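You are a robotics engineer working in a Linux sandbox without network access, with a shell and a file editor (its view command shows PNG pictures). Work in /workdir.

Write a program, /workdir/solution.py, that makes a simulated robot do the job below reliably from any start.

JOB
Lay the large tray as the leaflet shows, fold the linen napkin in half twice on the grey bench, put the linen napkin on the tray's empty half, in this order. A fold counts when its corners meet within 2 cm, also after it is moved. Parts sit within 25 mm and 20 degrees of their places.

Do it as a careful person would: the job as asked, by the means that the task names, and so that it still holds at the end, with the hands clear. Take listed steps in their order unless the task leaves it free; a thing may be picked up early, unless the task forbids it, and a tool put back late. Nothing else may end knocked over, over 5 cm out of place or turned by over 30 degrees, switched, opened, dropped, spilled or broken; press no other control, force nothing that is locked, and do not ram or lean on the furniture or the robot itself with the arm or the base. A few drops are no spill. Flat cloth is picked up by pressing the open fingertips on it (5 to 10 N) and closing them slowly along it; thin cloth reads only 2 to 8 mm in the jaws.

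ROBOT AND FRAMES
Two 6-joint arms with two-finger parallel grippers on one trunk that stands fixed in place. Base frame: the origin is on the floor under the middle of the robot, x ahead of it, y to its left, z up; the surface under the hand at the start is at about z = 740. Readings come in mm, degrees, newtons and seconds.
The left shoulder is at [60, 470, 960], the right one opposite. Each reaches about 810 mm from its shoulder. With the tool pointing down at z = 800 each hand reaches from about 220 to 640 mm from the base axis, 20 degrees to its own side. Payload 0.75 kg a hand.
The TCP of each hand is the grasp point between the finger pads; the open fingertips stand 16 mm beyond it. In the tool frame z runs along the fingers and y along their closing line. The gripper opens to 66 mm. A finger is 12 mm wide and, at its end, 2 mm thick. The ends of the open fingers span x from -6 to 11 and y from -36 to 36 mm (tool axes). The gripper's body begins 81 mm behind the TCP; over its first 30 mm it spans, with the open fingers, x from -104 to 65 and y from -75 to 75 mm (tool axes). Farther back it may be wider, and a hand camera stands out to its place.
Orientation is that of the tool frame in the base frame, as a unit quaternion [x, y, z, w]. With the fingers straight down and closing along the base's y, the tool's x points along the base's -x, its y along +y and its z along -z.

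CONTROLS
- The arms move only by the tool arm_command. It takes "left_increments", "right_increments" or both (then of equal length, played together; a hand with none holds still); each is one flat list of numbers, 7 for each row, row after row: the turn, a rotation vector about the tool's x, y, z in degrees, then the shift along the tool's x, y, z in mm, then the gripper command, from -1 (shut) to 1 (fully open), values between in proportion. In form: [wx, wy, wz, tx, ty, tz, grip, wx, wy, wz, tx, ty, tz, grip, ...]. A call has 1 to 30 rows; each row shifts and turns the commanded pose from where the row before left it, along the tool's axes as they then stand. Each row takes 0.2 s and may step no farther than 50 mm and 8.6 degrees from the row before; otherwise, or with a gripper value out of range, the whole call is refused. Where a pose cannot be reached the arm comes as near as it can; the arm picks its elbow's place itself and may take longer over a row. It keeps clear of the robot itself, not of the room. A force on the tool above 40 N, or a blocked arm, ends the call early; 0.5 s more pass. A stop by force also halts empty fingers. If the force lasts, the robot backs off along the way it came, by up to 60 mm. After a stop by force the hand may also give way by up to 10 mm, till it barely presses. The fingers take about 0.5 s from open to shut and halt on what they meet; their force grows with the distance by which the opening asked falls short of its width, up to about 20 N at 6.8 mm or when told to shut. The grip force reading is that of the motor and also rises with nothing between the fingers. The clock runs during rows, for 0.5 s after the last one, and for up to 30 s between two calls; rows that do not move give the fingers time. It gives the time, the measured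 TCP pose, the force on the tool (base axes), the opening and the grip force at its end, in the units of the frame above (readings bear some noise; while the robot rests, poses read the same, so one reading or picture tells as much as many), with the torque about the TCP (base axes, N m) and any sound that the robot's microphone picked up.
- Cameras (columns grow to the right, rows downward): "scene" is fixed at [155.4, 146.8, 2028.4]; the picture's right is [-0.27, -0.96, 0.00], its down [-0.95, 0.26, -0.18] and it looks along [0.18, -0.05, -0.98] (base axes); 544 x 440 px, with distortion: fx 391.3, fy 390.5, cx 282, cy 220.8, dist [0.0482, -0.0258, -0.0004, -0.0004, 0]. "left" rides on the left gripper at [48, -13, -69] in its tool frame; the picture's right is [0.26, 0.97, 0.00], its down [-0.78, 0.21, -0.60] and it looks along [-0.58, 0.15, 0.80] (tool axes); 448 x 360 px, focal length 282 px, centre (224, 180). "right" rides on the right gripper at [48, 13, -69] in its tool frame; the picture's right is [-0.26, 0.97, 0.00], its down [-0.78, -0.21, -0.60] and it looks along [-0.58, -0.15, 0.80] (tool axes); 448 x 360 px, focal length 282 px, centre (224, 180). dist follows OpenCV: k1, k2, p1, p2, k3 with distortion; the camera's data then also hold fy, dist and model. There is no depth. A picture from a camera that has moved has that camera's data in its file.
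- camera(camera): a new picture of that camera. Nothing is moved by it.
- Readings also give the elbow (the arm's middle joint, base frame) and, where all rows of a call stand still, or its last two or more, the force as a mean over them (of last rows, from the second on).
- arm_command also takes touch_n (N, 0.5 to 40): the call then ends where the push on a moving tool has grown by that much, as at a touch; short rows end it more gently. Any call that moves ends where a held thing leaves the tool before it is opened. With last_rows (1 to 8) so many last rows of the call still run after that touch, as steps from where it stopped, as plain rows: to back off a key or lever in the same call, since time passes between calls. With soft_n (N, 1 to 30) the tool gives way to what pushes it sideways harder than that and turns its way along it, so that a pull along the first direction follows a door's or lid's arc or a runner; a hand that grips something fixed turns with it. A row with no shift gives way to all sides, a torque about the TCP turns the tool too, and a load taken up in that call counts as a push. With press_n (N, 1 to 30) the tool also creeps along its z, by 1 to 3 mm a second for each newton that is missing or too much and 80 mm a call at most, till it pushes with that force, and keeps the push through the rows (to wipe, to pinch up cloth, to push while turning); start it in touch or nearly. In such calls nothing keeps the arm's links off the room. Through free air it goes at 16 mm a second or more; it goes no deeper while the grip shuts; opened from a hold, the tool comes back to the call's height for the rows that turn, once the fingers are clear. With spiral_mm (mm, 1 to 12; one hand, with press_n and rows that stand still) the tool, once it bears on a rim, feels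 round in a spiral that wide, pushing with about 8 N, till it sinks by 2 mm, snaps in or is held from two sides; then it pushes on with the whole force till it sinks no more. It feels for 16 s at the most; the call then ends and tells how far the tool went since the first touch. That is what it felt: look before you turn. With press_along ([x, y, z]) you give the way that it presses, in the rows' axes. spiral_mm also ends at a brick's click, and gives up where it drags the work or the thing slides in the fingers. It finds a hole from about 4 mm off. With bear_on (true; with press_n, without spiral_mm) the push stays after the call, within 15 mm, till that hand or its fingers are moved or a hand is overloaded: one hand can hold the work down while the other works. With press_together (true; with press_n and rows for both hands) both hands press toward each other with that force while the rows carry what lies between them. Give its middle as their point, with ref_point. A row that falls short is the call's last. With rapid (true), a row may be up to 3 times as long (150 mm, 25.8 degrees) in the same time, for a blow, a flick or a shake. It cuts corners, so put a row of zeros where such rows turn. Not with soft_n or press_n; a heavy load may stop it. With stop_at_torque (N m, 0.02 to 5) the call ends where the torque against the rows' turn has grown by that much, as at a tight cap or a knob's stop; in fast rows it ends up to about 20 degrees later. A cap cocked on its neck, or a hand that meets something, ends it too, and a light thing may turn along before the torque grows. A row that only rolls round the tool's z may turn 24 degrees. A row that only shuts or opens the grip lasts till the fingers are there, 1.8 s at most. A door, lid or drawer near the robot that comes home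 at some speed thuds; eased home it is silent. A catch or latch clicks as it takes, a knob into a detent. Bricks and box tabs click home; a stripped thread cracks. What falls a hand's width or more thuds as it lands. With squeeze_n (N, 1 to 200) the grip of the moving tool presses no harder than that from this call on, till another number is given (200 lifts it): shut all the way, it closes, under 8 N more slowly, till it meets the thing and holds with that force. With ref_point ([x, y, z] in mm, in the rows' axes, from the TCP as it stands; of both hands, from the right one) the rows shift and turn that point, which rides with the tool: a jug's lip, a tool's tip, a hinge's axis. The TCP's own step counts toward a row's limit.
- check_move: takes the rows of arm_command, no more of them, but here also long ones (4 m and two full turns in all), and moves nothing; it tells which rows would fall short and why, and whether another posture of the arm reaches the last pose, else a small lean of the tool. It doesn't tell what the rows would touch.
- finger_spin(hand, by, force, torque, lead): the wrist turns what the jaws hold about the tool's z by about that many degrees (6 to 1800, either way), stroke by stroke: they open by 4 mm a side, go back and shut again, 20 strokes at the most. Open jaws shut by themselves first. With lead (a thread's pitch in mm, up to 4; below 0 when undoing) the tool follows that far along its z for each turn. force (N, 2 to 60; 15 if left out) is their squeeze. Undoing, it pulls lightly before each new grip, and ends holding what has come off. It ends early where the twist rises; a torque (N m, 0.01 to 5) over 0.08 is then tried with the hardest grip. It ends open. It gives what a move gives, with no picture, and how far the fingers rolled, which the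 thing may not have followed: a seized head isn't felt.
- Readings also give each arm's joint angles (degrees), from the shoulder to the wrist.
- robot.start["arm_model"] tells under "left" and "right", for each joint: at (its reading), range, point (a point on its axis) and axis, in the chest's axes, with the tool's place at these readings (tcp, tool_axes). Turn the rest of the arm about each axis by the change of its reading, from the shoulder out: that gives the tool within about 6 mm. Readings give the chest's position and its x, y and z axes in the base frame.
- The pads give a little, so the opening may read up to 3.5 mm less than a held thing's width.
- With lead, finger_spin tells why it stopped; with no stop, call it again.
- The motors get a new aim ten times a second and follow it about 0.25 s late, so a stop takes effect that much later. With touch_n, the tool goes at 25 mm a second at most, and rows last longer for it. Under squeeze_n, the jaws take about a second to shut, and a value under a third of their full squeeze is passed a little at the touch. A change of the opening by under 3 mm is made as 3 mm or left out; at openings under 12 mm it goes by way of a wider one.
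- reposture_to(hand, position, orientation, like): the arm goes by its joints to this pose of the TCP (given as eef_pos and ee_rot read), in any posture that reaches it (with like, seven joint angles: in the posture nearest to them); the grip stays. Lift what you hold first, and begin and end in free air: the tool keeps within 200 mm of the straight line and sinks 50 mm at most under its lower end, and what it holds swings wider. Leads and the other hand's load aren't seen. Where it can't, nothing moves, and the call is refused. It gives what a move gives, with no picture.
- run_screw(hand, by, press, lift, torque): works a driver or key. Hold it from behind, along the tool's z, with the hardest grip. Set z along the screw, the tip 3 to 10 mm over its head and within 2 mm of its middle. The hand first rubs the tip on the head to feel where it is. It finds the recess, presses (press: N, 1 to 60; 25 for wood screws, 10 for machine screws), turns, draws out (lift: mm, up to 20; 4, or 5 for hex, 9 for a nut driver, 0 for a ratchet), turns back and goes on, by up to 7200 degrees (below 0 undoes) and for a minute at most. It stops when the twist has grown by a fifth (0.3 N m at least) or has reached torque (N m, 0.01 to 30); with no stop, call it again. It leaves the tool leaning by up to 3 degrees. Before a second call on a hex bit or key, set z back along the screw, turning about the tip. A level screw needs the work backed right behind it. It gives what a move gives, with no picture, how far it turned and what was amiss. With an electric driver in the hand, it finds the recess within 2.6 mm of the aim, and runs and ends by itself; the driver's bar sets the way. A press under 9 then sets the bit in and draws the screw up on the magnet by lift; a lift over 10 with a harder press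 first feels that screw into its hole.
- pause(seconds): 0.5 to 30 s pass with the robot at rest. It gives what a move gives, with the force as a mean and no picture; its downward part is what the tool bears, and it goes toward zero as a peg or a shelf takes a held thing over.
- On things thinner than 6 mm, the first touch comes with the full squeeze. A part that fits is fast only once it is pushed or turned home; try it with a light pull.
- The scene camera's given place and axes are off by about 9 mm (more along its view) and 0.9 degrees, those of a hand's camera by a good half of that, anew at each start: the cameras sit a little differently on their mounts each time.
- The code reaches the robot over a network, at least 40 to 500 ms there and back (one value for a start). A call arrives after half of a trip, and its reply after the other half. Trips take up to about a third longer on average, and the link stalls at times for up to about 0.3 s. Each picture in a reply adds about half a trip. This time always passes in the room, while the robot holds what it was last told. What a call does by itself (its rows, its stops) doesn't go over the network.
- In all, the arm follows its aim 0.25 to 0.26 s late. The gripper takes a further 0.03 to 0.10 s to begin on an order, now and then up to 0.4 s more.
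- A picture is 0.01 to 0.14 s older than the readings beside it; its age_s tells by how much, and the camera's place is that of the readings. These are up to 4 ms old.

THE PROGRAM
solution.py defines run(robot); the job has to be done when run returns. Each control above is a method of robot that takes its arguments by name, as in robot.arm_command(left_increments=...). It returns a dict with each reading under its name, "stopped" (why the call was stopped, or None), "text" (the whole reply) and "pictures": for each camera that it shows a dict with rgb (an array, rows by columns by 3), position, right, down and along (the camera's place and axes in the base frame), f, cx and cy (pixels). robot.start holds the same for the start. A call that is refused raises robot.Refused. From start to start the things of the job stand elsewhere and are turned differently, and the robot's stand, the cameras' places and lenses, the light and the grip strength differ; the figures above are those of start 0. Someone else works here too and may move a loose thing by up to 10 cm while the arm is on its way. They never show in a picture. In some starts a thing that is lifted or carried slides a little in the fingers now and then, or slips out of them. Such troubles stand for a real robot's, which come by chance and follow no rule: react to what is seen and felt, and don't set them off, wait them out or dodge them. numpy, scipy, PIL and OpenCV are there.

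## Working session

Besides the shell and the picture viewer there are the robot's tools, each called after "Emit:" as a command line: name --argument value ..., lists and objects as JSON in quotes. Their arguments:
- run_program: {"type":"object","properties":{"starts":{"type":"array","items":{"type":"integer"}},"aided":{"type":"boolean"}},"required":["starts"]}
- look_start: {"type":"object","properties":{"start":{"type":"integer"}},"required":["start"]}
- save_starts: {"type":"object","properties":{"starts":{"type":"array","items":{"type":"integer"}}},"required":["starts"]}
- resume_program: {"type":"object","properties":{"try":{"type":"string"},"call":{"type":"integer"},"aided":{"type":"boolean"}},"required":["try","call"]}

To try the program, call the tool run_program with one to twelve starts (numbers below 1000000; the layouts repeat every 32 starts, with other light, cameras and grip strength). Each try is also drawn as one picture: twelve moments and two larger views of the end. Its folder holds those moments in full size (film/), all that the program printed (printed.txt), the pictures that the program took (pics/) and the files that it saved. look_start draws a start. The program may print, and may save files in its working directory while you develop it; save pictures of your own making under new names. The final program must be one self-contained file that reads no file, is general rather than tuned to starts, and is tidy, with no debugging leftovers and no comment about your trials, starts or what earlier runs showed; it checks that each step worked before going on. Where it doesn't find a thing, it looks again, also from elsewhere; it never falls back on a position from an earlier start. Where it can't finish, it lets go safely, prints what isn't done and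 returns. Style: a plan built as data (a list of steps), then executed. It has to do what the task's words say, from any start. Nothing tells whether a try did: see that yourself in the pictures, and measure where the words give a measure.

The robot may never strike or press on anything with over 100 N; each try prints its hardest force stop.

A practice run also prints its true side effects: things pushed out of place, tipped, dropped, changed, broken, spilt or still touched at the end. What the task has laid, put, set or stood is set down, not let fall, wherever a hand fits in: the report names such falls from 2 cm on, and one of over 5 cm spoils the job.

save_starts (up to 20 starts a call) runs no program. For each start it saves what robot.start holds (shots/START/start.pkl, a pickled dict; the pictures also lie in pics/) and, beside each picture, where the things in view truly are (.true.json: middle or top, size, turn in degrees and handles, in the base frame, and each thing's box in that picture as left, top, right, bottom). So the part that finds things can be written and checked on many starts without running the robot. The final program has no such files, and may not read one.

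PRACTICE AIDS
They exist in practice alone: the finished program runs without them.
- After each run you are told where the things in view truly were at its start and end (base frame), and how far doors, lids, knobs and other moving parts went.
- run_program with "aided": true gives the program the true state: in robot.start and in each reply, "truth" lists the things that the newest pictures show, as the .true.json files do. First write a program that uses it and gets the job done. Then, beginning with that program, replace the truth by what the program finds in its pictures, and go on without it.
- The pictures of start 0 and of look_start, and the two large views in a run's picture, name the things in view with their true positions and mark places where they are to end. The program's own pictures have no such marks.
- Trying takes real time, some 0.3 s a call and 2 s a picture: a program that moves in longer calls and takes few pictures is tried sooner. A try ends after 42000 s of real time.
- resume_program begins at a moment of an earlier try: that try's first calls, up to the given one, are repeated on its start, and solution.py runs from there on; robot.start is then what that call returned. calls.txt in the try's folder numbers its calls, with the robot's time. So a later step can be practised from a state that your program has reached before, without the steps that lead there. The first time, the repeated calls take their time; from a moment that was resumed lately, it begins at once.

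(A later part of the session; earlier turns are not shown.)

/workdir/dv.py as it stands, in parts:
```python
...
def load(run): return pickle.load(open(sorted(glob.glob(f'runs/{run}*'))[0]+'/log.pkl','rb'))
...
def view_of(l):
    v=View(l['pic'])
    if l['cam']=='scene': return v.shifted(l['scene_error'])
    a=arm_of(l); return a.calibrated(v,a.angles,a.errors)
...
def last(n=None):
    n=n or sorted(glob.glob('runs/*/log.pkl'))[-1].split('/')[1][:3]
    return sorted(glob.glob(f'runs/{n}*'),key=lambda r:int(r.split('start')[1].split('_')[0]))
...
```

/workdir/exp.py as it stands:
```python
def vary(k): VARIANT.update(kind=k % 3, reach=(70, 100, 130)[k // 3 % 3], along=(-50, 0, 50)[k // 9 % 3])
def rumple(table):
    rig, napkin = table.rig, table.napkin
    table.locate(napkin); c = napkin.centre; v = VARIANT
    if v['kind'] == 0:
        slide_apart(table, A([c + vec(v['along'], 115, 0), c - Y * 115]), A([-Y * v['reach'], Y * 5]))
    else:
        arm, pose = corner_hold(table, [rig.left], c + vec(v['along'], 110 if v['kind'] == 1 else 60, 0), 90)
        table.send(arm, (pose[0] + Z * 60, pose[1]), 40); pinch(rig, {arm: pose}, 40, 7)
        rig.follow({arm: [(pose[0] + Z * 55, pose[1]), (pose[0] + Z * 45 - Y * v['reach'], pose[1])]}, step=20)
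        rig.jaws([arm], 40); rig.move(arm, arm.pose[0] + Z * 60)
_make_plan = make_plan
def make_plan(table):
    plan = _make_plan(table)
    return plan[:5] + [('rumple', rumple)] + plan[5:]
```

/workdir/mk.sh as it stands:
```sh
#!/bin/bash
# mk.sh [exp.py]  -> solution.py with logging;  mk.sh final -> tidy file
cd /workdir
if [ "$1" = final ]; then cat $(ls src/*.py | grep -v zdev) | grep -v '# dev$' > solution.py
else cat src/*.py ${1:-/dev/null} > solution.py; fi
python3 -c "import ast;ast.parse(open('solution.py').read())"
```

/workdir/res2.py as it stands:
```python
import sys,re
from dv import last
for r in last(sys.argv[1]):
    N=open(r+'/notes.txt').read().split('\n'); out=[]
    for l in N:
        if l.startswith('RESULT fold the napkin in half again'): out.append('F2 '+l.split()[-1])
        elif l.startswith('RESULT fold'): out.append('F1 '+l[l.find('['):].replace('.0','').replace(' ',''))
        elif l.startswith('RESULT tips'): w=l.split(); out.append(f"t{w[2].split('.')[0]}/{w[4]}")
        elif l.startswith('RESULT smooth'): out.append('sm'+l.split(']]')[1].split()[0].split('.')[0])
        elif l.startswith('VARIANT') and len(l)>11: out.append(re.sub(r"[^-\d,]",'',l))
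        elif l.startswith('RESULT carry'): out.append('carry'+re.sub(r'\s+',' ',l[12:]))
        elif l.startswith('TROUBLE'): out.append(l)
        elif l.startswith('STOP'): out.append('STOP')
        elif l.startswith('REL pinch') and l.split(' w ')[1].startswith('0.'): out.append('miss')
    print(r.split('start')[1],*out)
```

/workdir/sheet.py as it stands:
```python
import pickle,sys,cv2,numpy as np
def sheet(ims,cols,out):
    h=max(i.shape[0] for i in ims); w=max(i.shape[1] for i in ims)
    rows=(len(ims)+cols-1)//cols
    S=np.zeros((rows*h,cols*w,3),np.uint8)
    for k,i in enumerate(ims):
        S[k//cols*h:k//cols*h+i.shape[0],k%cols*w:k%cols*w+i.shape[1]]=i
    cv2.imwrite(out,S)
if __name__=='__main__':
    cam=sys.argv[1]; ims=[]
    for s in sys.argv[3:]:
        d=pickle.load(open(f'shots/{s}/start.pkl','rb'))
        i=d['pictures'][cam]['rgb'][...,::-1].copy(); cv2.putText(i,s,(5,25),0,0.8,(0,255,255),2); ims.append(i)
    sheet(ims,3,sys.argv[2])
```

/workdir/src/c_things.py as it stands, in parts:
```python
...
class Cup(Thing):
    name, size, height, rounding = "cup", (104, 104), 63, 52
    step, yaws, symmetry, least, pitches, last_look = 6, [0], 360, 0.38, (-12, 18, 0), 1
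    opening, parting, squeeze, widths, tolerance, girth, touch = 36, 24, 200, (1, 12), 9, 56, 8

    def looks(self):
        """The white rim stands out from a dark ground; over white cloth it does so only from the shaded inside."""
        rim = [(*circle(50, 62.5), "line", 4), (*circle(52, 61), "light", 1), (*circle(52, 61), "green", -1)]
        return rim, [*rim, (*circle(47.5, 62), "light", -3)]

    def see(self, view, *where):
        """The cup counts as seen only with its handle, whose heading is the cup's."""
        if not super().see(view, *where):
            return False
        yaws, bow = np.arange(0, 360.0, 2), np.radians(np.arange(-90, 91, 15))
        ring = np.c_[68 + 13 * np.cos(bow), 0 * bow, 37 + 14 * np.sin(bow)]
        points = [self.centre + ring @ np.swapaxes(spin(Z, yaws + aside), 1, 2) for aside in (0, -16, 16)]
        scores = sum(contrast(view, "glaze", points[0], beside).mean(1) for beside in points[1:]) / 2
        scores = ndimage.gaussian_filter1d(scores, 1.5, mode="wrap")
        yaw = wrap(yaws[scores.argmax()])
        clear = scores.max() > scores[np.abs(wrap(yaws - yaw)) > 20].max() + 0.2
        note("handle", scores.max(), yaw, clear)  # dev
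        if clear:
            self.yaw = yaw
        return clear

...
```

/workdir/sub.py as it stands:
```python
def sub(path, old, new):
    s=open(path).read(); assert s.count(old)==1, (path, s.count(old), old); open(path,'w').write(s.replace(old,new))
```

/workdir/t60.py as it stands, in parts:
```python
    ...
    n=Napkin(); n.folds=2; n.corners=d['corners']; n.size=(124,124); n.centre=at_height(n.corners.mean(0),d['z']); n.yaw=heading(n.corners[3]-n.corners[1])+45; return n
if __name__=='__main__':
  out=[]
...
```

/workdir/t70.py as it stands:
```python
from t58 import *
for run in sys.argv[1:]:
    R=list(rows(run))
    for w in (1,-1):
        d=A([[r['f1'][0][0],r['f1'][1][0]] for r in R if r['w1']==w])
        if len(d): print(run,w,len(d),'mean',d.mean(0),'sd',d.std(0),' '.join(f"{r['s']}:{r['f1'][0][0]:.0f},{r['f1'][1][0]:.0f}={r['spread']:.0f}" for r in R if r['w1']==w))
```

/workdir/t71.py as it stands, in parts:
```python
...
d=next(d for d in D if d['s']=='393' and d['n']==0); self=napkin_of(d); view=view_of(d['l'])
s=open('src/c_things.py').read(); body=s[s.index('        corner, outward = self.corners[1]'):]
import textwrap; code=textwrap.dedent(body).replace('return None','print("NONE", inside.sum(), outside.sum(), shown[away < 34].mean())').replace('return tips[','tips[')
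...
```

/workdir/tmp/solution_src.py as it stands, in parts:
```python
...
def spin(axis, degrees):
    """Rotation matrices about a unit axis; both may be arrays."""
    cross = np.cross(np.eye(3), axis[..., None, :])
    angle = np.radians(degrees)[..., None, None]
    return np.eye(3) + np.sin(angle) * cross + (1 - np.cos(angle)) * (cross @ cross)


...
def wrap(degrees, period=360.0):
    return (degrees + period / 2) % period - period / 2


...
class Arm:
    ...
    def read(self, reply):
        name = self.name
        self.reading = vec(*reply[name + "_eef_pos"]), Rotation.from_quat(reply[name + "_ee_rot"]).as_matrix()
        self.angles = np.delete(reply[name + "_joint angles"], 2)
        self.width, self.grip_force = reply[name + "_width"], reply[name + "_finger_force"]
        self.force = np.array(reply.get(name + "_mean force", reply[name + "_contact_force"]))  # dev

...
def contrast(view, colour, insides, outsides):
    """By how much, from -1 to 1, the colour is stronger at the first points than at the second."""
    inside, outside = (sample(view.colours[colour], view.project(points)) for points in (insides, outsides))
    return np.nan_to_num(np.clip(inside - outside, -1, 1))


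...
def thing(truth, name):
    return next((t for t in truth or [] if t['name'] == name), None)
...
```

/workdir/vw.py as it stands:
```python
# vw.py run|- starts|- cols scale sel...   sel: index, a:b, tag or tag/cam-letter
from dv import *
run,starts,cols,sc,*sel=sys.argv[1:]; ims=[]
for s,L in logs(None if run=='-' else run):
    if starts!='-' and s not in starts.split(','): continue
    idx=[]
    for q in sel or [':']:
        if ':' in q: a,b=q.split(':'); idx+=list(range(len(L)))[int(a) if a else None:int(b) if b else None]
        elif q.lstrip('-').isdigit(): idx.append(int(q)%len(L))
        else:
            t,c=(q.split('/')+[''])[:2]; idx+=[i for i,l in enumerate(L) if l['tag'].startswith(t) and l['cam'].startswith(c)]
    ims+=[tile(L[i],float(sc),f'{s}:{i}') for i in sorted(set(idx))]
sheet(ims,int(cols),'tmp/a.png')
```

Emit:
run_program --starts '[416,417,419,421,423,425,426,427,428,429,430,431]' --aided true

```text
start 416: the program ran to its end; ended at 527 s after 233 calls; force stops 0; side effects: none; picture: runs/064_start416/film.png
truly, at the start (base frame, mm): green saucer middle [326.0, 265.0, 751.0], turned -85.0 degrees; green cup middle [639.0, 252.0, 771.0], turned 117.0 degrees; sugar sachet middle [566.0, -303.0, 781.0], turned -78.0 degrees; linen napkin middle [400.0, -50.0, 740.0], its own corners [[255.0, 85.0, 740.0], [265.0, -195.0, 740.0], [545.0, -185.0, 740.0], [535.0, 95.0, 740.0]], 100% lying open; grey bench top [560.0, -150.0, 740.0], turned -90.0 degrees; tray's empty half top [390.0, -332.0, 748.0], turned -90.0 degrees; sugar holder middle [566.0, -303.0, 752.0], turned -78.0 degrees; large wooden tray middle [390.0, -415.0, 748.0], turned -90.0 degrees; leaflet middle [737.0, -483.0, 873.0],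 turned -98.0 degrees
truly, at the end (base frame, mm): green saucer middle [423.0, -497.0, 759.0], turned -84.0 degrees; green cup middle [402.0, -501.0, 786.0], turned -172.0 degrees; sugar sachet middle [306.0, -499.0, 750.0], turned 0.0 degrees; linen napkin middle [393.0, -327.0, 754.0], its own corners [[329.0, -285.0, 748.0], [328.0, -279.0, 749.0], [323.0, -272.0, 749.0], [330.0, -283.0, 748.0]], 17% lying open; grey bench top [560.0, -150.0, 740.0], turned -90.0 degrees; tray's empty half top [390.0, -332.0, 748.0], turned -90.0 degrees; large wooden tray middle [390.0, -415.0, 748.0], turned -90.0 degrees

start 417: the program ran to its end; ended at 503 s after 244 calls; force stops 0; side effects: none; picture: runs/064_start417/film.png
truly, at the start (base frame, mm): green saucer middle [337.0, 254.0, 751.0], turned -117.0 degrees; green cup middle [594.0, 213.0, 771.0], turned 32.0 degrees; sugar sachet middle [635.0, -357.0, 781.0], turned -95.0 degrees; linen napkin middle [450.0, -50.0, 740.0], its own corners [[305.0, 85.0, 740.0], [315.0, -195.0, 740.0], [595.0, -185.0, 740.0], [585.0, 95.0, 740.0]], 100% lying open; grey bench top [610.0, -150.0, 740.0], turned -90.0 degrees; tray's empty half top [440.0, -332.0, 748.0], turned -90.0 degrees
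truly, at the end (base frame, mm): green saucer middle [477.0, -499.0, 759.0], turned -114.0 degrees; green cup middle [458.0, -504.0, 786.0], turned -174.0 degrees; sugar sachet middle [360.0, -500.0, 750.0], turned 0.0 degrees; linen napkin middle [435.0, -333.0, 753.0], its own corners [[369.0, -282.0, 749.0], [376.0, -273.0, 758.0], [375.0, -277.0, 749.0], [371.0, -282.0, 750.0]], 17% lying open; grey bench top [610.0, -150.0, 740.0], turned -90.0 degrees; tray's empty half top [440.0, -332.0, 748.0], turned -90.0 degrees; large wooden tray middle [440.0, -415.0, 748.0], turned -90.0 degrees

start 419: the program ran to its end; ended at 563 s after 261 calls; force stops 0; side effects: none; picture: runs/064_start419/film.png
truly, at the start (base frame, mm): green saucer middle [417.0, 437.0, 751.0], turned 99.0 degrees; green cup middle [656.0, 191.0, 771.0], turned 133.0 degrees; sugar sachet middle [572.0, -59.0, 781.0], turned -113.0 degrees; linen napkin middle [343.0, 234.0, 740.0], its own corners [[204.0, 375.0, 740.0], [202.0, 95.0, 740.0], [482.0, 93.0, 740.0], [484.0, 373.0, 740.0]], 100% lying open; grey bench top [560.0, 100.0, 740.0], turned -90.0 degrees; tray's empty half top [390.0, -82.0, 748.0], turned -90.0 degrees; large wooden tray middle [390.0, -165.0, 748.0], turned -90.0 degrees; sugar holder middle [572.0, -59.0, 752.0], turned -113.0 degrees
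truly, at the end (base frame, mm): green saucer middle [429.0, -250.0, 759.0], turned 101.0 degrees; green cup middle [419.0, -248.0, 787.0], turned -179.0 degrees; sugar sachet middle [310.0, -258.0, 750.0], turned -177.0 degrees; linen napkin middle [390.0, -86.0, 755.0], its own corners [[344.0, -26.0, 748.0], [342.0, -35.0, 749.0], [336.0, -36.0, 748.0], [342.0, -32.0, 748.0]], 14% lying open; grey bench top [560.0, 100.0, 740.0], turned -90.0 degrees; tray's empty half top [390.0, -82.0, 748.0], turned -90.0 degrees

start 421: the program ran to its end; ended at 526 s after 244 calls; force stops 0; side effects: none; picture: runs/064_start421/film.png
truly, at the start (base frame, mm): green saucer middle [366.0, 333.0, 751.0], turned 16.0 degrees; green cup middle [634.0, 200.0, 771.0], turned 46.0 degrees; sugar sachet middle [580.0, -113.0, 781.0], turned -66.0 degrees; linen napkin middle [400.0, 0.0, 740.0], its own corners [[255.0, 135.0, 740.0], [265.0, -145.0, 740.0], [545.0, -135.0, 740.0], [535.0, 145.0, 740.0]], 100% lying open; grey bench top [560.0, -100.0, 740.0], turned -90.0 degrees; tray's empty half top [390.0, -282.0, 748.0], turned -90.0 degrees; microwave timer dial middle [550.0, 876.0, 1007.0], turned to 0.0 degrees (shut 0.0, open 300.0); large wooden tray middle [390.0, -365.0, 748.0], turned -90.0 degrees; sugar holder middle [580.0, -113.0, 752.0], turned -66.0 degrees; leaflet middle [785.0, -353.0, 873.0], turned -93.0 degrees
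truly, at the end (base frame, mm): green saucer middle [429.0, -448.0, 759.0], turned 15.0 degrees; green cup middle [412.0, -453.0, 786.0], turned -174.0 degrees; sugar sachet middle [312.0, -450.0, 750.0], turned 0.0 degrees; linen napkin middle [389.0, -277.0, 753.0], its own corners [[342.0, -210.0, 748.0], [336.0, -222.0, 750.0], [331.0, -211.0, 749.0], [345.0, -211.0, 749.0]], 17% lying open; grey bench top [560.0, -100.0, 740.0], turned -90.0 degrees; tray's empty half top [390.0, -282.0, 748.0], turned -90.0 degrees; large wooden tray middle [390.0, -365.0, 748.0], turned -90.0 degrees
truly, parts that move: microwave timer dial turns from 0 (shut) to 300 (open) degrees: 0 at the start, 0 to 0 on the way, 0 at the end

start 423: the program ran to its end; ended at 514 s after 219 calls; force stops 0; side effects: none; picture: runs/064_start423/film.png
truly, at the start (base frame, mm): green saucer middle [338.0, 184.0, 751.0], turned -86.0 degrees; green cup middle [524.0, 92.0, 771.0], turned -37.0 degrees; sugar sachet middle [629.0, -354.0, 781.0], turned -80.0 degrees; linen napkin middle [450.0, -150.0, 740.0], its own corners [[305.0, -15.0, 740.0], [315.0, -295.0, 740.0], [595.0, -285.0, 740.0], [585.0, -5.0, 740.0]], 100% lying open; grey bench top [610.0, -250.0, 740.0], turned -90.0 degrees; tray's empty half top [440.0, -432.0, 748.0], turned -90.0 degrees; large wooden tray middle [440.0, -515.0, 748.0], turned -90.0 degrees; sugar holder middle [629.0, -354.0, 752.0], turned -80.0 degrees; leaflet middle [781.0, -471.0, 873.0], turned -86.0 degrees
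truly, at the end (base frame, mm): green saucer middle [474.0, -600.0, 759.0], turned -114.0 degrees; green cup middle [458.0, -606.0, 786.0], turned -174.0 degrees; sugar sachet middle [359.0, -600.0, 750.0], turned 0.0 degrees; linen napkin middle [445.0, -419.0, 752.0], its own corners [[379.0, -362.0, 752.0], [382.0, -358.0, 753.0], [383.0, -358.0, 748.0], [380.0, -365.0, 752.0]], 18% lying open; grey bench top [610.0, -250.0, 740.0], turned -90.0 degrees; tray's empty half top [440.0, -432.0, 748.0], turned -90.0 degrees; large wooden tray middle [440.0, -515.0, 748.0], turned -90.0 degrees

start 425: the program ran to its end; ended at 531 s after 226 calls; force stops 0; side effects: none; picture: runs/064_start425/film.png
truly, at the start (base frame, mm): green saucer middle [356.0, 323.0, 751.0], turned -86.0 degrees; green cup middle [665.0, 180.0, 771.0], turned -74.0 degrees; sugar sachet middle [629.0, -222.0, 781.0], turned -75.0 degrees; linen napkin middle [442.0, 42.0, 740.0], its own corners [[290.0, 169.0, 740.0], [316.0, -110.0, 740.0], [594.0, -84.0, 740.0], [568.0, 195.0, 740.0]], 100% lying open; grey bench top [610.0, -50.0, 740.0], turned -90.0 degrees; tray's empty half top [440.0, -232.0, 748.0], turned -90.0 degrees; brass finial middle [400.0, -1040.0, 775.0], turned -90.0 degrees; brass finial middle [450.0, -1040.0, 775.0], turned -90.0 degrees; dark post middle [450.0, -1090.0, 830.0], turned -90.0 degrees
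truly, at the end (base frame, mm): green saucer middle [474.0, -400.0, 759.0], turned -85.0 degrees; green cup middle [455.0, -398.0, 786.0], turned 175.0 degrees; sugar sachet middle [357.0, -402.0, 750.0], turned -180.0 degrees; linen napkin middle [437.0, -226.0, 752.0], its own corners [[385.0, -160.0, 748.0], [385.0, -157.0, 751.0], [384.0, -153.0, 751.0], [389.0, -161.0, 750.0]], 16% lying open; grey bench top [610.0, -50.0, 740.0], turned -90.0 degrees; tray's empty half top [440.0, -232.0, 748.0], turned -90.0 degrees; large wooden tray middle [440.0, -315.0, 748.0], turned -90.0 degrees

start 426: the program ran to its end; ended at 634 s after 280 calls; force stops 0; side effects: none; picture: runs/064_start426/film.png
truly, at the start (base frame, mm): green saucer middle [368.0, 233.0, 751.0], turned -86.0 degrees; green cup middle [552.0, 271.0, 771.0], turned 130.0 degrees; sugar sachet middle [582.0, -230.0, 781.0], turned -88.0 degrees; linen napkin middle [381.0, -53.0, 740.0], its own corners [[248.0, 94.0, 740.0], [234.0, -186.0, 740.0], [514.0, -199.0, 740.0], [528.0, 80.0, 740.0]], 100% lying open; grey bench top [560.0, -150.0, 740.0], turned -90.0 degrees; tray's empty half top [390.0, -332.0, 748.0], turned -90.0 degrees; microwave timer dial middle [550.0, 827.0, 1007.0], turned to 0.0 degrees (shut 0.0, open 300.0); microwave power dial middle [550.0, 827.0, 1104.0], turned to 180.0 degrees (shut 0.0, open 180.0); large wooden tray middle [390.0, -415.0, 748.0], turned -90.0 degrees; sugar holder middle [582.0, -230.0, 752.0], turned -88.0 degrees
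truly, at the end (base frame, mm): green saucer middle [424.0, -493.0, 759.0], turned -84.0 degrees; green cup middle [406.0, -491.0, 786.0], turned -172.0 degrees; sugar sachet middle [308.0, -505.0, 750.0], turned 180.0 degrees; linen napkin middle [391.0, -326.0, 753.0], its own corners [[336.0, -271.0, 748.0], [344.0, -279.0, 761.0], [341.0, -273.0, 748.0], [342.0, -280.0, 749.0]], 15% lying open; grey bench top [560.0, -150.0, 740.0], turned -90.0 degrees; tray's empty half top [390.0, -332.0, 748.0], turned -90.0 degrees; large wooden tray middle [390.0, -415.0, 748.0], turned -90.0 degrees
truly, parts that move: microwave timer dial turns from 0 (shut) to 300 (open) degrees: 0 at the start, 0 to 0 on the way, 0 at the end; microwave power dial turns from 0 (shut) to 180 (open) degrees: 180 at the start, 180 to 180 on the way, 180 at the end

start 427: the program ran to its end; ended at 318 s after 154 calls; force stops 0; side effects: none; picture: runs/064_start427/film.png
truly, at the start (base frame, mm): green saucer middle [400.0, 396.0, 751.0], turned -84.0 degrees; green cup middle [582.0, 274.0, 771.0], turned -81.0 degrees; sugar sachet middle [566.0, -218.0, 781.0], turned -94.0 degrees; linen napkin middle [386.0, 16.0, 740.0], its own corners [[239.0, 149.0, 740.0], [254.0, -131.0, 740.0], [533.0, -116.0, 740.0], [518.0, 163.0, 740.0]], 100% lying open; grey bench top [560.0, -100.0, 740.0], turned -90.0 degrees; tray's empty half top [390.0, -282.0, 748.0], turned -90.0 degrees; sugar holder middle [566.0, -218.0, 752.0], turned -94.0 degrees; large wooden tray middle [390.0, -365.0, 748.0], turned -90.0 degrees; leaflet middle [734.0, -238.0, 873.0], turned -95.0 degrees
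truly, at the end (base frame, mm): green saucer middle [426.0, -445.0, 759.0], turned -84.0 degrees; green cup middle [438.0, -467.0, 788.0], turned 177.0 degrees; sugar sachet middle [566.0, -218.0, 781.0], turned -94.0 degrees; linen napkin middle [390.0, 14.0, 740.0], its own corners [[239.0, 142.0, 740.0], [263.0, -137.0, 740.0], [539.0, -113.0, 740.0], [517.0, 165.0, 740.0]], 100% lying open; grey bench top [560.0, -100.0, 740.0], turned -90.0 degrees; tray's empty half top [390.0, -282.0, 748.0], turned -90.0 degrees; large wooden tray middle [390.0, -365.0, 748.0], turned -90.0 degrees
Could not set the cup on the saucer: the cup cannot be made out anywhere.
Not done: set the cup on the saucer; lay the sugar sachet in front of the saucer; fold the napkin in half; fold the napkin in half again; make the napkin's corners meet; put the napkin on the tray's empty half; make the napkin's corners meet on the tray; see that the tray is still laid.

start 428: the program ran to its end; ended at 474 s after 218 calls; force stops 0; side effects: none; picture: runs/064_start428/film.png
truly, at the start (base frame, mm): green saucer middle [342.0, 178.0, 751.0], turned -6.0 degrees; green cup middle [560.0, 204.0, 771.0], turned -85.0 degrees; sugar sachet middle [632.0, -337.0, 781.0], turned -81.0 degrees; linen napkin middle [489.0, -82.0, 740.0], its own corners [[326.0, 31.0, 740.0], [376.0, -245.0, 740.0], [652.0, -195.0, 740.0], [602.0, 81.0, 740.0]], 100% lying open; grey bench top [610.0, -200.0, 740.0], turned -90.0 degrees; tray's empty half top [440.0, -382.0, 748.0], turned -90.0 degrees; large wooden tray middle [440.0, -465.0, 748.0], turned -90.0 degrees; sugar holder middle [632.0, -337.0, 752.0], turned -81.0 degrees; leaflet middle [818.0, -313.0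, 873.0], turned -98.0 degrees
truly, at the end (base frame, mm): green saucer middle [478.0, -542.0, 759.0], turned -3.0 degrees; green cup middle [462.0, -542.0, 786.0], turned 179.0 degrees; sugar sachet middle [359.0, -552.0, 750.0], turned -179.0 degrees; linen napkin middle [455.0, -376.0, 754.0], its own corners [[394.0, -313.0, 749.0], [394.0, -316.0, 749.0], [401.0, -310.0, 748.0], [399.0, -315.0, 750.0]], 16% lying open; grey bench top [610.0, -200.0, 740.0], turned -90.0 degrees; tray's empty half top [440.0, -382.0, 748.0], turned -90.0 degrees; large wooden tray middle [440.0, -465.0, 748.0], turned -90.0 degrees

start 429: the program ran to its end; ended at 454 s after 224 calls; force stops 0; side effects: none; picture: runs/064_start429/film.png
truly, at the start (base frame, mm): green saucer middle [348.0, 207.0, 751.0], turned -160.0 degrees; green cup middle [559.0, 192.0, 771.0], turned -155.0 degrees; sugar sachet middle [652.0, -294.0, 781.0], turned -103.0 degrees; linen napkin middle [466.0, -80.0, 740.0], its own corners [[317.0, 50.0, 740.0], [336.0, -229.0, 740.0], [615.0, -210.0, 740.0], [596.0, 69.0, 740.0]], 100% lying open; grey bench top [610.0, -200.0, 740.0], turned -90.0 degrees; tray's empty half top [440.0, -382.0, 748.0], turned -90.0 degrees; microwave timer dial middle [600.0, 777.0, 1007.0], turned to 0.0 degrees (shut 0.0, open 300.0); microwave power dial middle [600.0, 777.0, 1104.0], turned to 180.0 degrees (shut 0.0, open 180.0); large wooden tray middle [440.0, -465.0, 748.0], turned -90.0 degrees; sugar holder middle [652.0, -294.0, 752.0], turned -103.0 degrees
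truly, at the end (base frame, mm): green saucer middle [480.0, -542.0, 759.0], turned -155.0 degrees; green cup middle [468.0, -542.0, 786.0], turned -178.0 degrees; sugar sachet middle [361.0, -557.0, 750.0], turned 180.0 degrees; linen napkin middle [452.0, -381.0, 753.0], its own corners [[385.0, -329.0, 749.0], [384.0, -335.0, 748.0], [386.0, -330.0, 748.0], [387.0, -338.0, 749.0]], 17% lying open; grey bench top [610.0, -200.0, 740.0], turned -90.0 degrees; tray's empty half top [440.0, -382.0, 748.0], turned -90.0 degrees; large wooden tray middle [440.0, -465.0, 748.0], turned -90.0 degrees
truly, parts that move: microwave timer dial turns from 0 (shut) to 300 (open) degrees: 0 at the start, 0 to 0 on the way, 0 at the end; microwave power dial turns from 0 (shut) to 180 (open) degrees: 180 at the start, 180 to 180 on the way, 180 at the end

start 430: the program ran to its end; ended at 538 s after 252 calls; force stops 0; side effects: none; picture: runs/064_start430/film.png
truly, at the start (base frame, mm): green saucer middle [417.0, 218.0, 751.0], turned -5.0 degrees; green cup middle [601.0, 197.0, 771.0], turned 30.0 degrees; sugar sachet middle [579.0, -360.0, 781.0], turned -71.0 degrees; linen napkin middle [375.0, -53.0, 740.0], its own corners [[245.0, 97.0, 740.0], [225.0, -183.0, 740.0], [505.0, -203.0, 740.0], [525.0, 77.0, 740.0]], 100% lying open; grey bench top [560.0, -150.0, 740.0], turned -90.0 degrees; tray's empty half top [390.0, -332.0, 748.0], turned -90.0 degrees; large wooden tray middle [390.0, -415.0, 748.0], turned -90.0 degrees; sugar holder middle [579.0, -360.0, 752.0], turned -71.0 degrees; leaflet middle [796.0, -331.0, 873.0], turned -88.0 degrees
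truly, at the end (base frame, mm): green saucer middle [424.0, -503.0, 759.0], turned 2.0 degrees; green cup middle [406.0, -507.0, 787.0], turned 168.0 degrees; sugar sachet middle [308.0, -500.0, 750.0], turned 180.0 degrees; linen napkin middle [386.0, -321.0, 752.0], its own corners [[339.0, -245.0, 748.0], [337.0, -252.0, 750.0], [339.0, -241.0, 750.0], [346.0, -247.0, 749.0]], 18% lying open; grey bench top [560.0, -150.0, 740.0], turned -90.0 degrees; tray's empty half top [390.0, -332.0, 748.0], turned -90.0 degrees; large wooden tray middle [390.0, -415.0, 748.0], turned -90.0 degrees

start 431: the program ran to its end; ended at 530 s after 235 calls; force stops 0; side effects: none; picture: runs/064_start431/film.png
truly, at the start (base frame, mm): green saucer middle [417.0, 281.0, 751.0], turned 174.0 degrees; green cup middle [701.0, 188.0, 771.0], turned 86.0 degrees; sugar sachet middle [622.0, -116.0, 781.0], turned -87.0 degrees; linen napkin middle [450.0, 50.0, 740.0], its own corners [[305.0, 185.0, 740.0], [315.0, -95.0, 740.0], [595.0, -85.0, 740.0], [585.0, 195.0, 740.0]], 100% lying open; grey bench top [610.0, -50.0, 740.0], turned -90.0 degrees; tray's empty half top [440.0, -232.0, 748.0], turned -90.0 degrees; large wooden tray middle [440.0, -315.0, 748.0], turned -90.0 degrees; sugar holder middle [622.0, -116.0, 752.0], turned -87.0 degrees; microwave timer dial middle [600.0, 927.0, 1007.0], turned to 0.0 degrees (shut 0.0, open 300.0); leaflet middle [793.0, -252.0, 873.0], turned -96.0 degrees
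truly, at the end (base frame, mm): green saucer middle [476.0, -397.0, 759.0], turned 175.0 degrees; green cup middle [460.0, -397.0, 786.0], turned -175.0 degrees; sugar sachet middle [359.0, -399.0, 750.0], turned 0.0 degrees; linen napkin middle [433.0, -236.0, 753.0], its own corners [[377.0, -171.0, 748.0], [376.0, -170.0, 752.0], [368.0, -171.0, 750.0], [376.0, -178.0, 749.0]], 17% lying open; grey bench top [610.0, -50.0, 740.0], turned -90.0 degrees; tray's empty half top [440.0, -232.0, 748.0], turned -90.0 degrees; large wooden tray middle [440.0, -315.0, 748.0], turned -90.0 degrees
truly, parts that move: microwave timer dial turns from 0 (shut) to 300 (open) degrees: 0 at the start, 0 to 0 on the way, 0 at the end
```

```bash
cd /workdir; python3 res2.py 064; python3 t70.py 064; grep -n -v -e '^corners' -e '^front' -e '^sighting' runs/064_start427/notes.txt | cut -c1-200 | awk '/RESULT set the saucer/{p=1} p' | head -90
```

```text
416 F1 [1,6,6,1] F2 16 t10/16 carry [-6.6 -8.3 0. ] -0.56 t9/14
417 F1 [2,5,5,2] F2 19 t20/19 t11/14 carry [-13.6 -4.7 0. ] 2.12 t11/15
419 F1 [4,5,5,4] F2 22 t24/22 t28/8 t11/7 carry [-6.1 -8.1 0. ] -5.62 t14/13
421 F1 [14,9,9,14] F2 22 t25/22 t12/10 carry [-5.3 0.6 0. ] -4.21 t18/14
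423 F1 [2,5,5,2] F2 6 t7/6 carry [-1. 3.9 0. ] -4.17 t7/9
425 F1 [3,5,5,3] F2 11 t3/11 carry [-13.7 3. 0. ] -19.54 t7/9
426 F1 [6,5,5,6] F2 25 t24/25 t32/17 t22/25 t15/20 carry [-8.4 -3.2 0. ] -1.69 t8/17
427 TROUBLE set the cup on the saucer the cup cannot be made out anywhere
428 F1 [2,4,4,2] F2 9 t2/9 carry [ 6.5 -0.7 0. ] -9.76 t9/9
429 F1 [6,3,3,6] F2 21 t23/21 t7/9 carry [ 2.1 -7.9 0. ] 1.79 t8/9
430 STOP F1 [2,8,8,2] F2 8 t8/8 carry [-10.7 7.1 0. ] -17.29 t7/11
431 F1 [3,4,4,3] F2 12 t4/12 carry [-17.6 -10. 0. ] -7.63 t11/11
064 1 8 mean [-0.6 -2.8] sd [5.2 4.5] 416:-0,-6=16 417:-2,-4=19 419:4,5=22 421:-13,-7=22 425:-1,-3=11 426:6,4=24 430:-1,-8=8 431:2,-2=11
064 -1 3 mean [-2.8 -3.2] sd [2.3 1.1] 423:-2,-4=6 428:-0,-4=9 429:-6,-2=21
86:RESULT set the saucer on the tray 175.1 
87:pic 29 left locate cup None
88:see cup 0.84 [578.2 290.5 740. ] 0.0
89:handle 0.93 -78.0 True
90:ERR cup [-1.2  0.2  0. ] 3
91:bring saucer [ 427.5 -446.4  748. ] 0 goal [ 430.  -453.9  748. ] off 7.91 0.0
92:bring cup [578.2 290.5 740. ] -78.0 goal [ 427.5 -446.4  752. ] off 752.14 101.62
93:passing -5.7 -6.22 0.0 0.0
94:passing 21.0 21.0 0.0 0.0
95:plan cup left [430.   0. 740.] -78.0 ease 21.0 tool [-0.01, -0.22, -0.97] [-0.01, -0.22, -0.97]
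96:pic 30 left hover cup None
97:hover cup 0.19 [0.8 0.4 0. ]
98:arrived cup [1.  0.1 0.9]
99:pic 31 left shut None
100:shut l t=192.5 pos [581.5 338.3 794.7] lag [-4.4 -1.3 -9.1] [ 0.1  1.1 -0.2] F [-3.3  1.4  3.7] w 3.5 g 32.8 stop None
101:pic 32 left over None
102:over l t=200.0 pos [434.1  51.4 853.7] lag [-1.  -0.4 -6.7] [ 0.6  0.4 -0.1] F [-9.2 10.6 -2.9] w 3.5 g 32.8 stop None
103:pic 33 left down None
104:down l t=203.6 pos [430.5  46.5 797. ] lag [ -4.4   1.9 -10.9] [ 0.7  0.8 -0.2] F [ 1.3 -1.3  1.1] w 3.5 g 32.9 stop None
105:pic 34 right locate cup None
106:see cup 0.64 [427.  -3. 740.] 0.0
107:handle 0.82 -82.0 True
108:ERR cup [-1.  -0.4  0. ] 1
109:bring saucer [ 427.5 -446.4  748. ] 0 goal [ 430.  -453.9  748. ] off 7.91 0.0
110:bring cup [427.  -3. 740.] -82.0 goal [ 427.5 -446.4  752. ] off 443.37 97.62
111:passing 18.55 9.52 0.0 0.0
112:plan cup right [ 427.5 -446.4  752. ] 180.38 ease 9.52 tool [0.14, 0.18, -0.97] [0.16, -0.16, -0.97]
113:pic 35 right hover cup None
114:hover cup 0.37 [-0.8  0.   0. ]
115:arrived cup [-0.3 -0.9 -0.3]
116:pic 36 right shut None
117:shut r t=227.3 pos [398.6 -41.6 794.2] lag [ 0.2  0.1 -5.7] [-0.1  0.1 -0. ] F [-7.6 -8.6  1.6] w 4.5 g 32.8 stop None
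118:pic 37 right over None
119:over r t=234.7 pos [ 391.8 -411.4  870.3] lag [ 0.4 -1.3  4.8] [ 0.  -0.6 -0.2] F [ 6.8  2.3 -7.5] w 3.5 g 32.6 stop None
120:touch [-0.7  0.1 24.4] [ 2.8  1.1 -0.8] 0 stopped in row 9 (right hand): the force on the tool changed by as much as was asked; the commanded pose now lies on the row's line, as far along as the t
121:touch [-0.2  0.5 20.8] [ 0.4  0.  -2.7] 0 stopped in row 4 (right hand): the force on the tool changed by as much as was asked; the commanded pose now lies on the row's line, as far along as the t
122:touch [ 2.1  1.2 19.5] [ 5.7  1.8 -1.6] 1 stopped in row 4 (right hand): the force on the tool changed by as much as was asked; the commanded pose now lies on the row's line, as far along as the t
123:pic 38 right down None
124:down r t=242.5 pos [ 396.1 -411.8  815.7] lag [-4.6 -1.1 -6.7] [-0.3  1.1  0.1] F [1.2 1.1 6.1] w 0.0 g 25.3 stop None
125:pic 39 right locate cup None
126:see cup 0.58 [ 450.3 -465.1  755. ] 0.0
127:handle 0.47 150.0 False
128:pic 40 right locate cup None
129:see cup 0.32 [ 448.8 -465.9  755. ] 0.0
130:pic 41 right locate cup None
131:see cup 0.57 [ 450. -464.  755.] 0.0
132:handle 0.56 142.0 False
133:pic 42 scene locate cup None
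134:see cup 0.53 [ 455.2 -473.   740. ] 0.0
135:handle 0.71 -178.0 False
136:pic 43 right locate cup None
137:see cup 0.66 [ 452.6 -465.9  755. ] 0.0
138:handle 0.4 -180.0 False
139:pic 44 right locate cup None
140:see cup 0.31 [ 449.2 -465.9  755. ] 0.0
141:pic 45 right locate cup None
142:see cup 0.51 [ 458.6 -472.2  755. ] 0.0
143:handle 0.76 178.0 False
144:pic 46 right locate cup None
145:see cup 0.17 [ 598.1 -229.5  740. ] 0.0
146:pic 47 right locate cup None
147:see cup 0.54 [ 453.4 -466.5  748. ] 0.0
148:handle 0.68 -180.0 True
149:pic 48 right locate cup None
150:see cup 0.65 [ 452.6 -466.1  755. ] 0.0
151:handle 0.43 -180.0 False
152:pic 49 right locate cup None
153:see cup 0.31 [ 448.9 -465.8  755. ] 0.0
154:pic 50 right locate cup None
155:see cup 0.51 [ 458.2 -472.5  755. ] 0.0
156:handle 0.73 178.0 False
157:pic 51 right locate cup None
158:see cup 0.36 [ 457.4 -477.   740. ] 0.0
159:pic 52 left locate cup None
160:see cup 0.26 [715.  -90.8 740. ] 0.0
161:pic 53 left locate cup None
162:see cup 0.12 [807.2 253.1 740. ] 0.0
163:pic 54 left locate cup None
164:see cup 0.14 [532.1 123.8 740. ] 0.0
165:TROUBLE set the cup on the saucer the cup cannot be made out anywhere
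166:pic 55 scene final None
```

```bash
cd /workdir && python3 vw.py 064 427 3 1 36 37 38 39 41 43; python3 - <<'E'
from dv import *
L=pickle.load(open('runs/064_start427/log.pkl','rb'))
for i in range(34,41):
    c=thing(L[i]['truth'],'green cup'); print(i,L[i]['tag'],c and {k:c[k] for k in ('centre','tilt','yaw','foot_top_z') if k in c})
C=pickle.load(open('runs/064_start427/calls.pkl','rb'))
for c in C:
    r=c['reply']
    if 225<r['time_s']<248: print(r['time_s'],r['right_eef_pos'],r['right_width'],r['right_finger_force'],r['right_contact_force'],r['right_torque'],(r['stopped'] or '')[:70])
E
grep -B3 -A3 STOP runs/064_start430/notes.txt | cut -c1-200
```

```text
34 locate cup {'centre': [430.0, -19.0, 772.0], 'tilt': 0, 'yaw': -83.0, 'foot_top_z': [740.0, 803.0]}
35 hover cup {'centre': [430.0, -19.0, 772.0], 'tilt': 0, 'yaw': -83.0, 'foot_top_z': [740.0, 803.0]}
36 shut {'centre': [430.0, -17.0, 772.0], 'tilt': 1, 'yaw': -81.0, 'foot_top_z': [739.0, 805.0]}
37 over {'centre': [418.0, -440.0, 822.0], 'tilt': 9, 'yaw': -168.0, 'foot_top_z': [778.0, 866.0]}
38 down {'centre': [427.0, -455.0, 789.0], 'tilt': 26, 'yaw': -176.0, 'foot_top_z': [723.0, 854.0]}
39 locate cup {'centre': [438.0, -467.0, 788.0], 'tilt': 13, 'yaw': 177.0, 'foot_top_z': [738.0, 838.0]}
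40 locate cup {'centre': [438.0, -467.0, 788.0], 'tilt': 13, 'yaw': 177.0, 'foot_top_z': [738.0, 838.0]}
225.5 [401.3, -44.6, 797.0] 35.3 0.1 [-7.6, -7.6, 3.3] [-0.21, 0.12, 0.02] 
227.3 [401.8, -44.4, 796.5] 4.5 32.8 [-6.6, -9.0, 0.6] [0.09, -0.08, -0.04] 
229.2 [399.8, -46.9, 830.4] 4.5 32.3 [0.2, 0.6, -9.3] [0.16, -0.04, -0.01] 
234.7 [388.2, -411.3, 869.1] 3.5 32.6 [6.8, 2.3, -7.5] [0.12, -0.06, 0.07] 
238.0 [389.2, -414.1, 830.5] 0.0 26.0 [2.8, 1.1, -0.8] [0.07, -0.26, 0.07] stopped in row 9 (right hand): the force on the tool changed by as muc
239.4 [389.8, -413.9, 827.0] 0.0 25.9 [0.4, 0.0, -2.7] [0.06, -0.2, 0.09] stopped in row 4 (right hand): the force on the tool changed by as muc
240.7 [392.1, -413.4, 825.7] 0.0 25.7 [5.7, 1.8, -1.6] [0.05, -0.22, 0.04] stopped in row 4 (right hand): the force on the tool changed by as muc
242.5 [392.5, -413.8, 815.0] 0.0 25.3 [1.1, 0.6, 6.3] [-0.02, 0.18, -0.07] 
244.8 [392.2, -413.4, 814.8] 24.1 0.0 [2.3, 1.8, -0.3] [-0.15, 0.15, -0.01] 
246.1 [384.7, -410.5, 834.6] 24.1 0.1 [0.6, -0.6, -6.7] [0.04, -0.22, 0.05] 
247.3 [378.3, -403.9, 875.5] 24.1 0.1 [0.6, -0.6, -6.6] [0.0, -0.22, 0.08] 
arrived cup [-0.4  0.3  0.3]
pic 33 left shut None
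shut l t=207.2 pos [583.3 241.  794.8] lag [-3.7 -0.8 -9.7] [ 0.2  0.9 -0.2] F [0.  0.8 3.9] w 3.4 g 33.3 stop None
STOP 212.4 stopped in row 10 (left hand): the held thing left the tool; the commanded pose is now the measured one [('left', [402.0, 218.0, 854.0], [-4.0, 2.0, -2.0])]
pic 34 left over None
over l t=212.4 pos [402.  217.5 853.9] lag [-0.9 -0.5  4.8] [-0.3 -0.6 -0. ] F [-3.8  2.3 -1.5] w 0.0 g 26.2 stop stopped in row 10 (left hand): the held thing left the tool; the commanded pose is now
pic 35 left locate cup None
```

View /workdir/tmp/a.png

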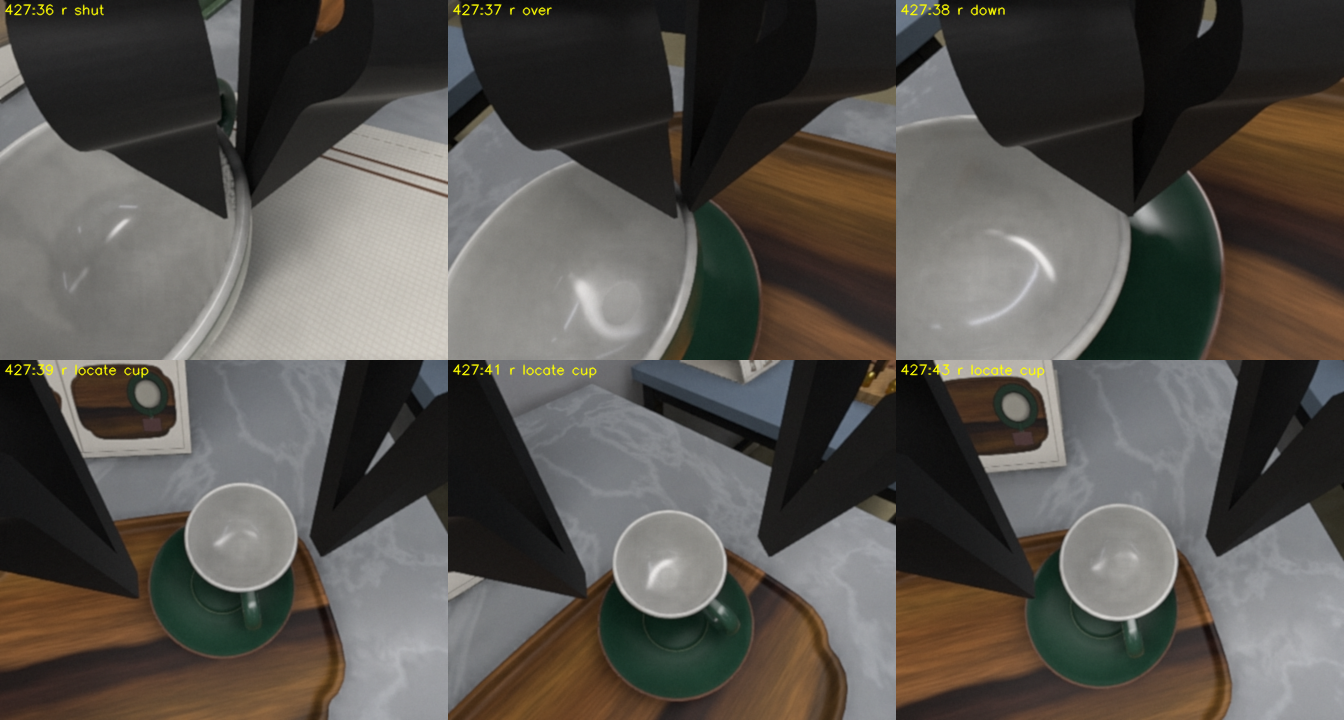

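```bash
cd /workdir && cat > t72.py <<'E'
# dataset of cup views
from dv import *
import re
def nums(s): return [float(x) for x in re.findall(r'-?\d+\.?\d*',s)]
D=[]
for run in ('036','037','038','040','041','053','058','059','064'):
  for r in last(run):
    if not glob.glob(r+'/log.pkl'): continue
    L=pickle.load(open(r+'/log.pkl','rb')); N=open(r+'/notes.txt').read().split('\n')
    for k,l in enumerate(N):
        if l.startswith('handle') and N[k-1].startswith('see cup') and N[k-2].startswith('pic'):
            i=int(N[k-2].split()[1]); t=thing(L[i]['truth'],'green cup')
            if t and L[i]['cam']!='scene': D.append(dict(s=r.split('start')[1],i=i,l=L[i],t=t,c=A(nums(N[k-1])[1:4]),old=l.split()[1:]))
pickle.dump(D,open('tmp/cups.pkl','wb')); print(len(D))
for d in D:
    e=wrap(float(d['old'][1])-d['t']['yaw'])
    if d['t']['tilt']>3 or d['old'][2]=='False' or abs(e)>7: print(d['s'],d['i'],'tilt',d['t']['tilt'],d['old'],'err',e)
E
python3 t72.py
```

```text
290Traceback (most recent call last):
  File "/workdir/t72.py", line 17, in <module>
    if d['t']['tilt']>3 or d['old'][2]=='False' or abs(e)>7: print(d['s'],d['i'],'tilt',d['t']['tilt'],d['old'],'err',e)
                           ~~~~~~~~^^^
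IndexError: list index out of range
```

```bash
cd /workdir && cat > t73.py <<'E'
from dv import *
D=pickle.load(open('tmp/cups.pkl','rb'))
def scores(view,centre,dz=0,dr=0):
    yaws, bow = np.arange(0, 360.0, 2), np.radians(np.arange(-90, 91, 15))
    ring = np.c_[68 +dr+ 13 * np.cos(bow), 0 * bow, 37+dz + 14 * np.sin(bow)]
    points = [centre + ring @ np.swapaxes(spin(Z, yaws + aside), 1, 2) for aside in (0, -16, 16)]
    s = sum(contrast(view, "glaze", points[0], beside).mean(1) for beside in points[1:]) / 2
    return ndimage.gaussian_filter1d(s, 1.5, mode="wrap")
yaws=np.arange(0,360.,2)
def judge(s): y=yaws[s.argmax()]; return y,s.max(),s.max()-s[np.abs(wrap(yaws-y))>20].max()
if __name__=='__main__':
  for d in D:
    v=view_of(d['l']); y,m,g=judge(scores(v,d['c'])); e=wrap(y-d['t']['yaw'])
    if d['t']['tilt']>3 or g<.2 or abs(e)>8:
        print(d['s'],d['i'],'tilt',d['t']['tilt'],*[f"| {wrap(y-d['t']['yaw']):4.0f} {m:.2f} {g:.2f}" for y,m,g in (judge(scores(v,d['c'],dz,dr)) for dz,dr in ((0,0),(-12,0),(-12,-6),(12,0)))])
E
python3 t73.py
```

```text
129 42 tilt 52 |   -7 0.13 0.13 |  -11 0.20 0.20 |   -9 0.41 0.41 |   -3 0.06 0.06
129 45 tilt 52 |   -1 0.17 0.17 |   -7 0.21 0.21 |   -5 0.66 0.66 |    5 0.13 0.13
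131 54 tilt 3 |   -3 0.43 0.08 |  -13 0.48 0.22 |  -15 0.58 0.27 |   99 0.60 0.19
131 58 tilt 3 |   -3 0.41 0.07 |  -15 0.46 0.23 |  -15 0.56 0.22 |   99 0.62 0.19
164 26 tilt 0 |   69 0.00 0.00 |   69 0.00 0.00 |   69 0.00 0.00 |   69 0.00 0.00
321 42 tilt 13 | -105 0.00 0.00 |  -13 0.01 0.01 |   -9 0.07 0.07 | -105 0.00 0.00
321 44 tilt 13 |   -9 0.83 0.83 |  -13 0.83 0.83 |  -15 0.77 0.77 |   -3 0.85 0.85
322 34 tilt 0 |  -17 0.05 0.05 |  -21 0.13 0.13 |  -13 0.21 0.21 |  -13 0.02 0.02
386 36 tilt 0 |  -12 0.19 0.19 |  -10 0.30 0.30 |  -10 0.71 0.71 |    0 0.13 0.13
419 35 tilt 0 |   -1 0.17 0.17 |   -3 0.23 0.23 |   -5 0.45 0.45 |    1 0.11 0.11
427 39 tilt 13 |  -27 0.47 0.01 |    5 0.41 0.03 |    7 0.71 0.22 |    3 0.51 0.01
427 41 tilt 13 |  -35 0.56 0.01 |    9 0.52 0.14 |    9 0.65 0.17 |  -35 0.61 0.07
427 43 tilt 13 |    3 0.40 0.03 |    3 0.44 0.07 |    5 0.49 0.10 |    1 0.36 0.01
427 45 tilt 13 |    1 0.76 0.20 |    5 0.77 0.14 |  -35 0.79 0.21 |   -5 0.72 0.01
427 47 tilt 13 |    5 0.73 0.27 |    7 0.62 0.23 |    7 0.86 0.38 |    1 0.83 0.25
427 48 tilt 13 |    3 0.43 0.06 |    3 0.46 0.09 |    5 0.57 0.17 |    1 0.40 0.04
427 50 tilt 13 |    1 0.74 0.15 |    5 0.75 0.08 |  -35 0.77 0.18 |   -5 0.71 0.01
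```

```bash
cd /workdir && python3 - <<'E'
from sub import sub
sub('src/c_things.py','''        """The cup counts as seen only with its handle, whose heading is the cup's."""''','''        """The cup counts as seen only with its handle, whose heading is the cup's; unclear views of that add up."""''')
sub('src/c_things.py','''        scores = ndimage.gaussian_filter1d(scores, 1.5, mode="wrap")
''','''        scores = ndimage.gaussian_filter1d(scores, 1.5, mode="wrap") + self.hints
''')
sub('src/c_things.py','''        if clear:
            self.yaw = yaw
        return clear''','''        self.yaw, self.hints = (yaw, 0) if clear else (self.yaw, scores)
        return clear''')
sub('src/c_things.py','''    step, yaws, symmetry, least, pitches, last_look = 6, [0], 360, 0.38, (-12, 18, 0), 1
''','''    step, yaws, symmetry, least, pitches, last_look, hints = 6, [0], 360, 0.38, (-12, 18, 0), 1, 0
''')
E
python3 mkres3.py '[3,4]' 064:427:39 | cut -c1-40; ./mk.sh expres.py
```

```text
runs/064_start427 call 120 {'tray': (arr
```

Emit:
resume_program --try "064_start427" --call 120 --aided true

```text
start 427: the program ran to its end; ended at 375 s after 64 calls; force stops 0; side effects: none; picture: runs/065_start427/film.png
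truly, at the start (base frame, mm): green saucer middle [400.0, 396.0, 751.0], turned -84.0 degrees; green cup middle [582.0, 274.0, 771.0], turned -81.0 degrees; sugar sachet middle [566.0, -218.0, 781.0], turned -94.0 degrees; linen napkin middle [386.0, 16.0, 740.0], its own corners [[239.0, 149.0, 740.0], [254.0, -131.0, 740.0], [533.0, -116.0, 740.0], [518.0, 163.0, 740.0]], 100% lying open; grey bench top [560.0, -100.0, 740.0], turned -90.0 degrees; tray's empty half top [390.0, -282.0, 748.0], turned -90.0 degrees; sugar holder middle [566.0, -218.0, 752.0], turned -94.0 degrees; large wooden tray middle [390.0, -365.0, 748.0], turned -90.0 degrees; leaflet middle [734.0, -238.0, 873.0], turned -95.0 degrees
truly, at the end (base frame, mm): green saucer middle [427.0, -446.0, 759.0], turned -84.0 degrees; green cup middle [417.0, -446.0, 787.0], turned -177.0 degrees; sugar sachet middle [308.0, -450.0, 750.0], turned -180.0 degrees; linen napkin middle [390.0, 14.0, 740.0], its own corners [[239.0, 142.0, 740.0], [263.0, -137.0, 740.0], [539.0, -113.0, 740.0], [517.0, 165.0, 740.0]], 100% lying open; grey bench top [560.0, -100.0, 740.0], turned -90.0 degrees; tray's empty half top [390.0, -282.0, 748.0], turned -90.0 degrees; large wooden tray middle [390.0, -365.0, 748.0], turned -90.0 degrees
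```

```bash
cd /workdir && cp -r src src_066 && ./mk.sh final && wc -l solution.py && awk 'length>120{print FILENAME": "FNR": "length}' solution.py; grep -n -i -E "note\(|snap\(|TAG|truth|pickle|open\(|dbg|PROBE|# dev|start [0-9]|trial" solution.py; python3 -m pyflakes solution.py 2>&1 | head
```

```text
1630 solution.py
504:def stages(*poses):
523:    last_look = 0  # the stage of a hold from which the hand sees it for the last time
606:        return stages((tips + out * 50 + Z * 55, axes), (tips + out * 17 + Z * (11 if laid else 3), axes), (tips, axes),
643:        return stages((tips - steep[..., 2] * 75, axes), (tips - steep[..., 2] * 32, axes), (tips, axes),
692:        return stages(*((tips + shift, axes) for shift in (-fingers * 75, -fingers * 30, 0, Z * lift))), liking
1363:    def within_reach(self, arm, middle, angle, stage, half):
1364:        """A hand's pose at a stage from 0 (pinch) over 1 (top) to 2 (end), leaning as planned or as it can."""
1366:        lean = np.interp(stage, (0, 1, 2), (0, high, low))
python3.13: No module named pyflakes
```

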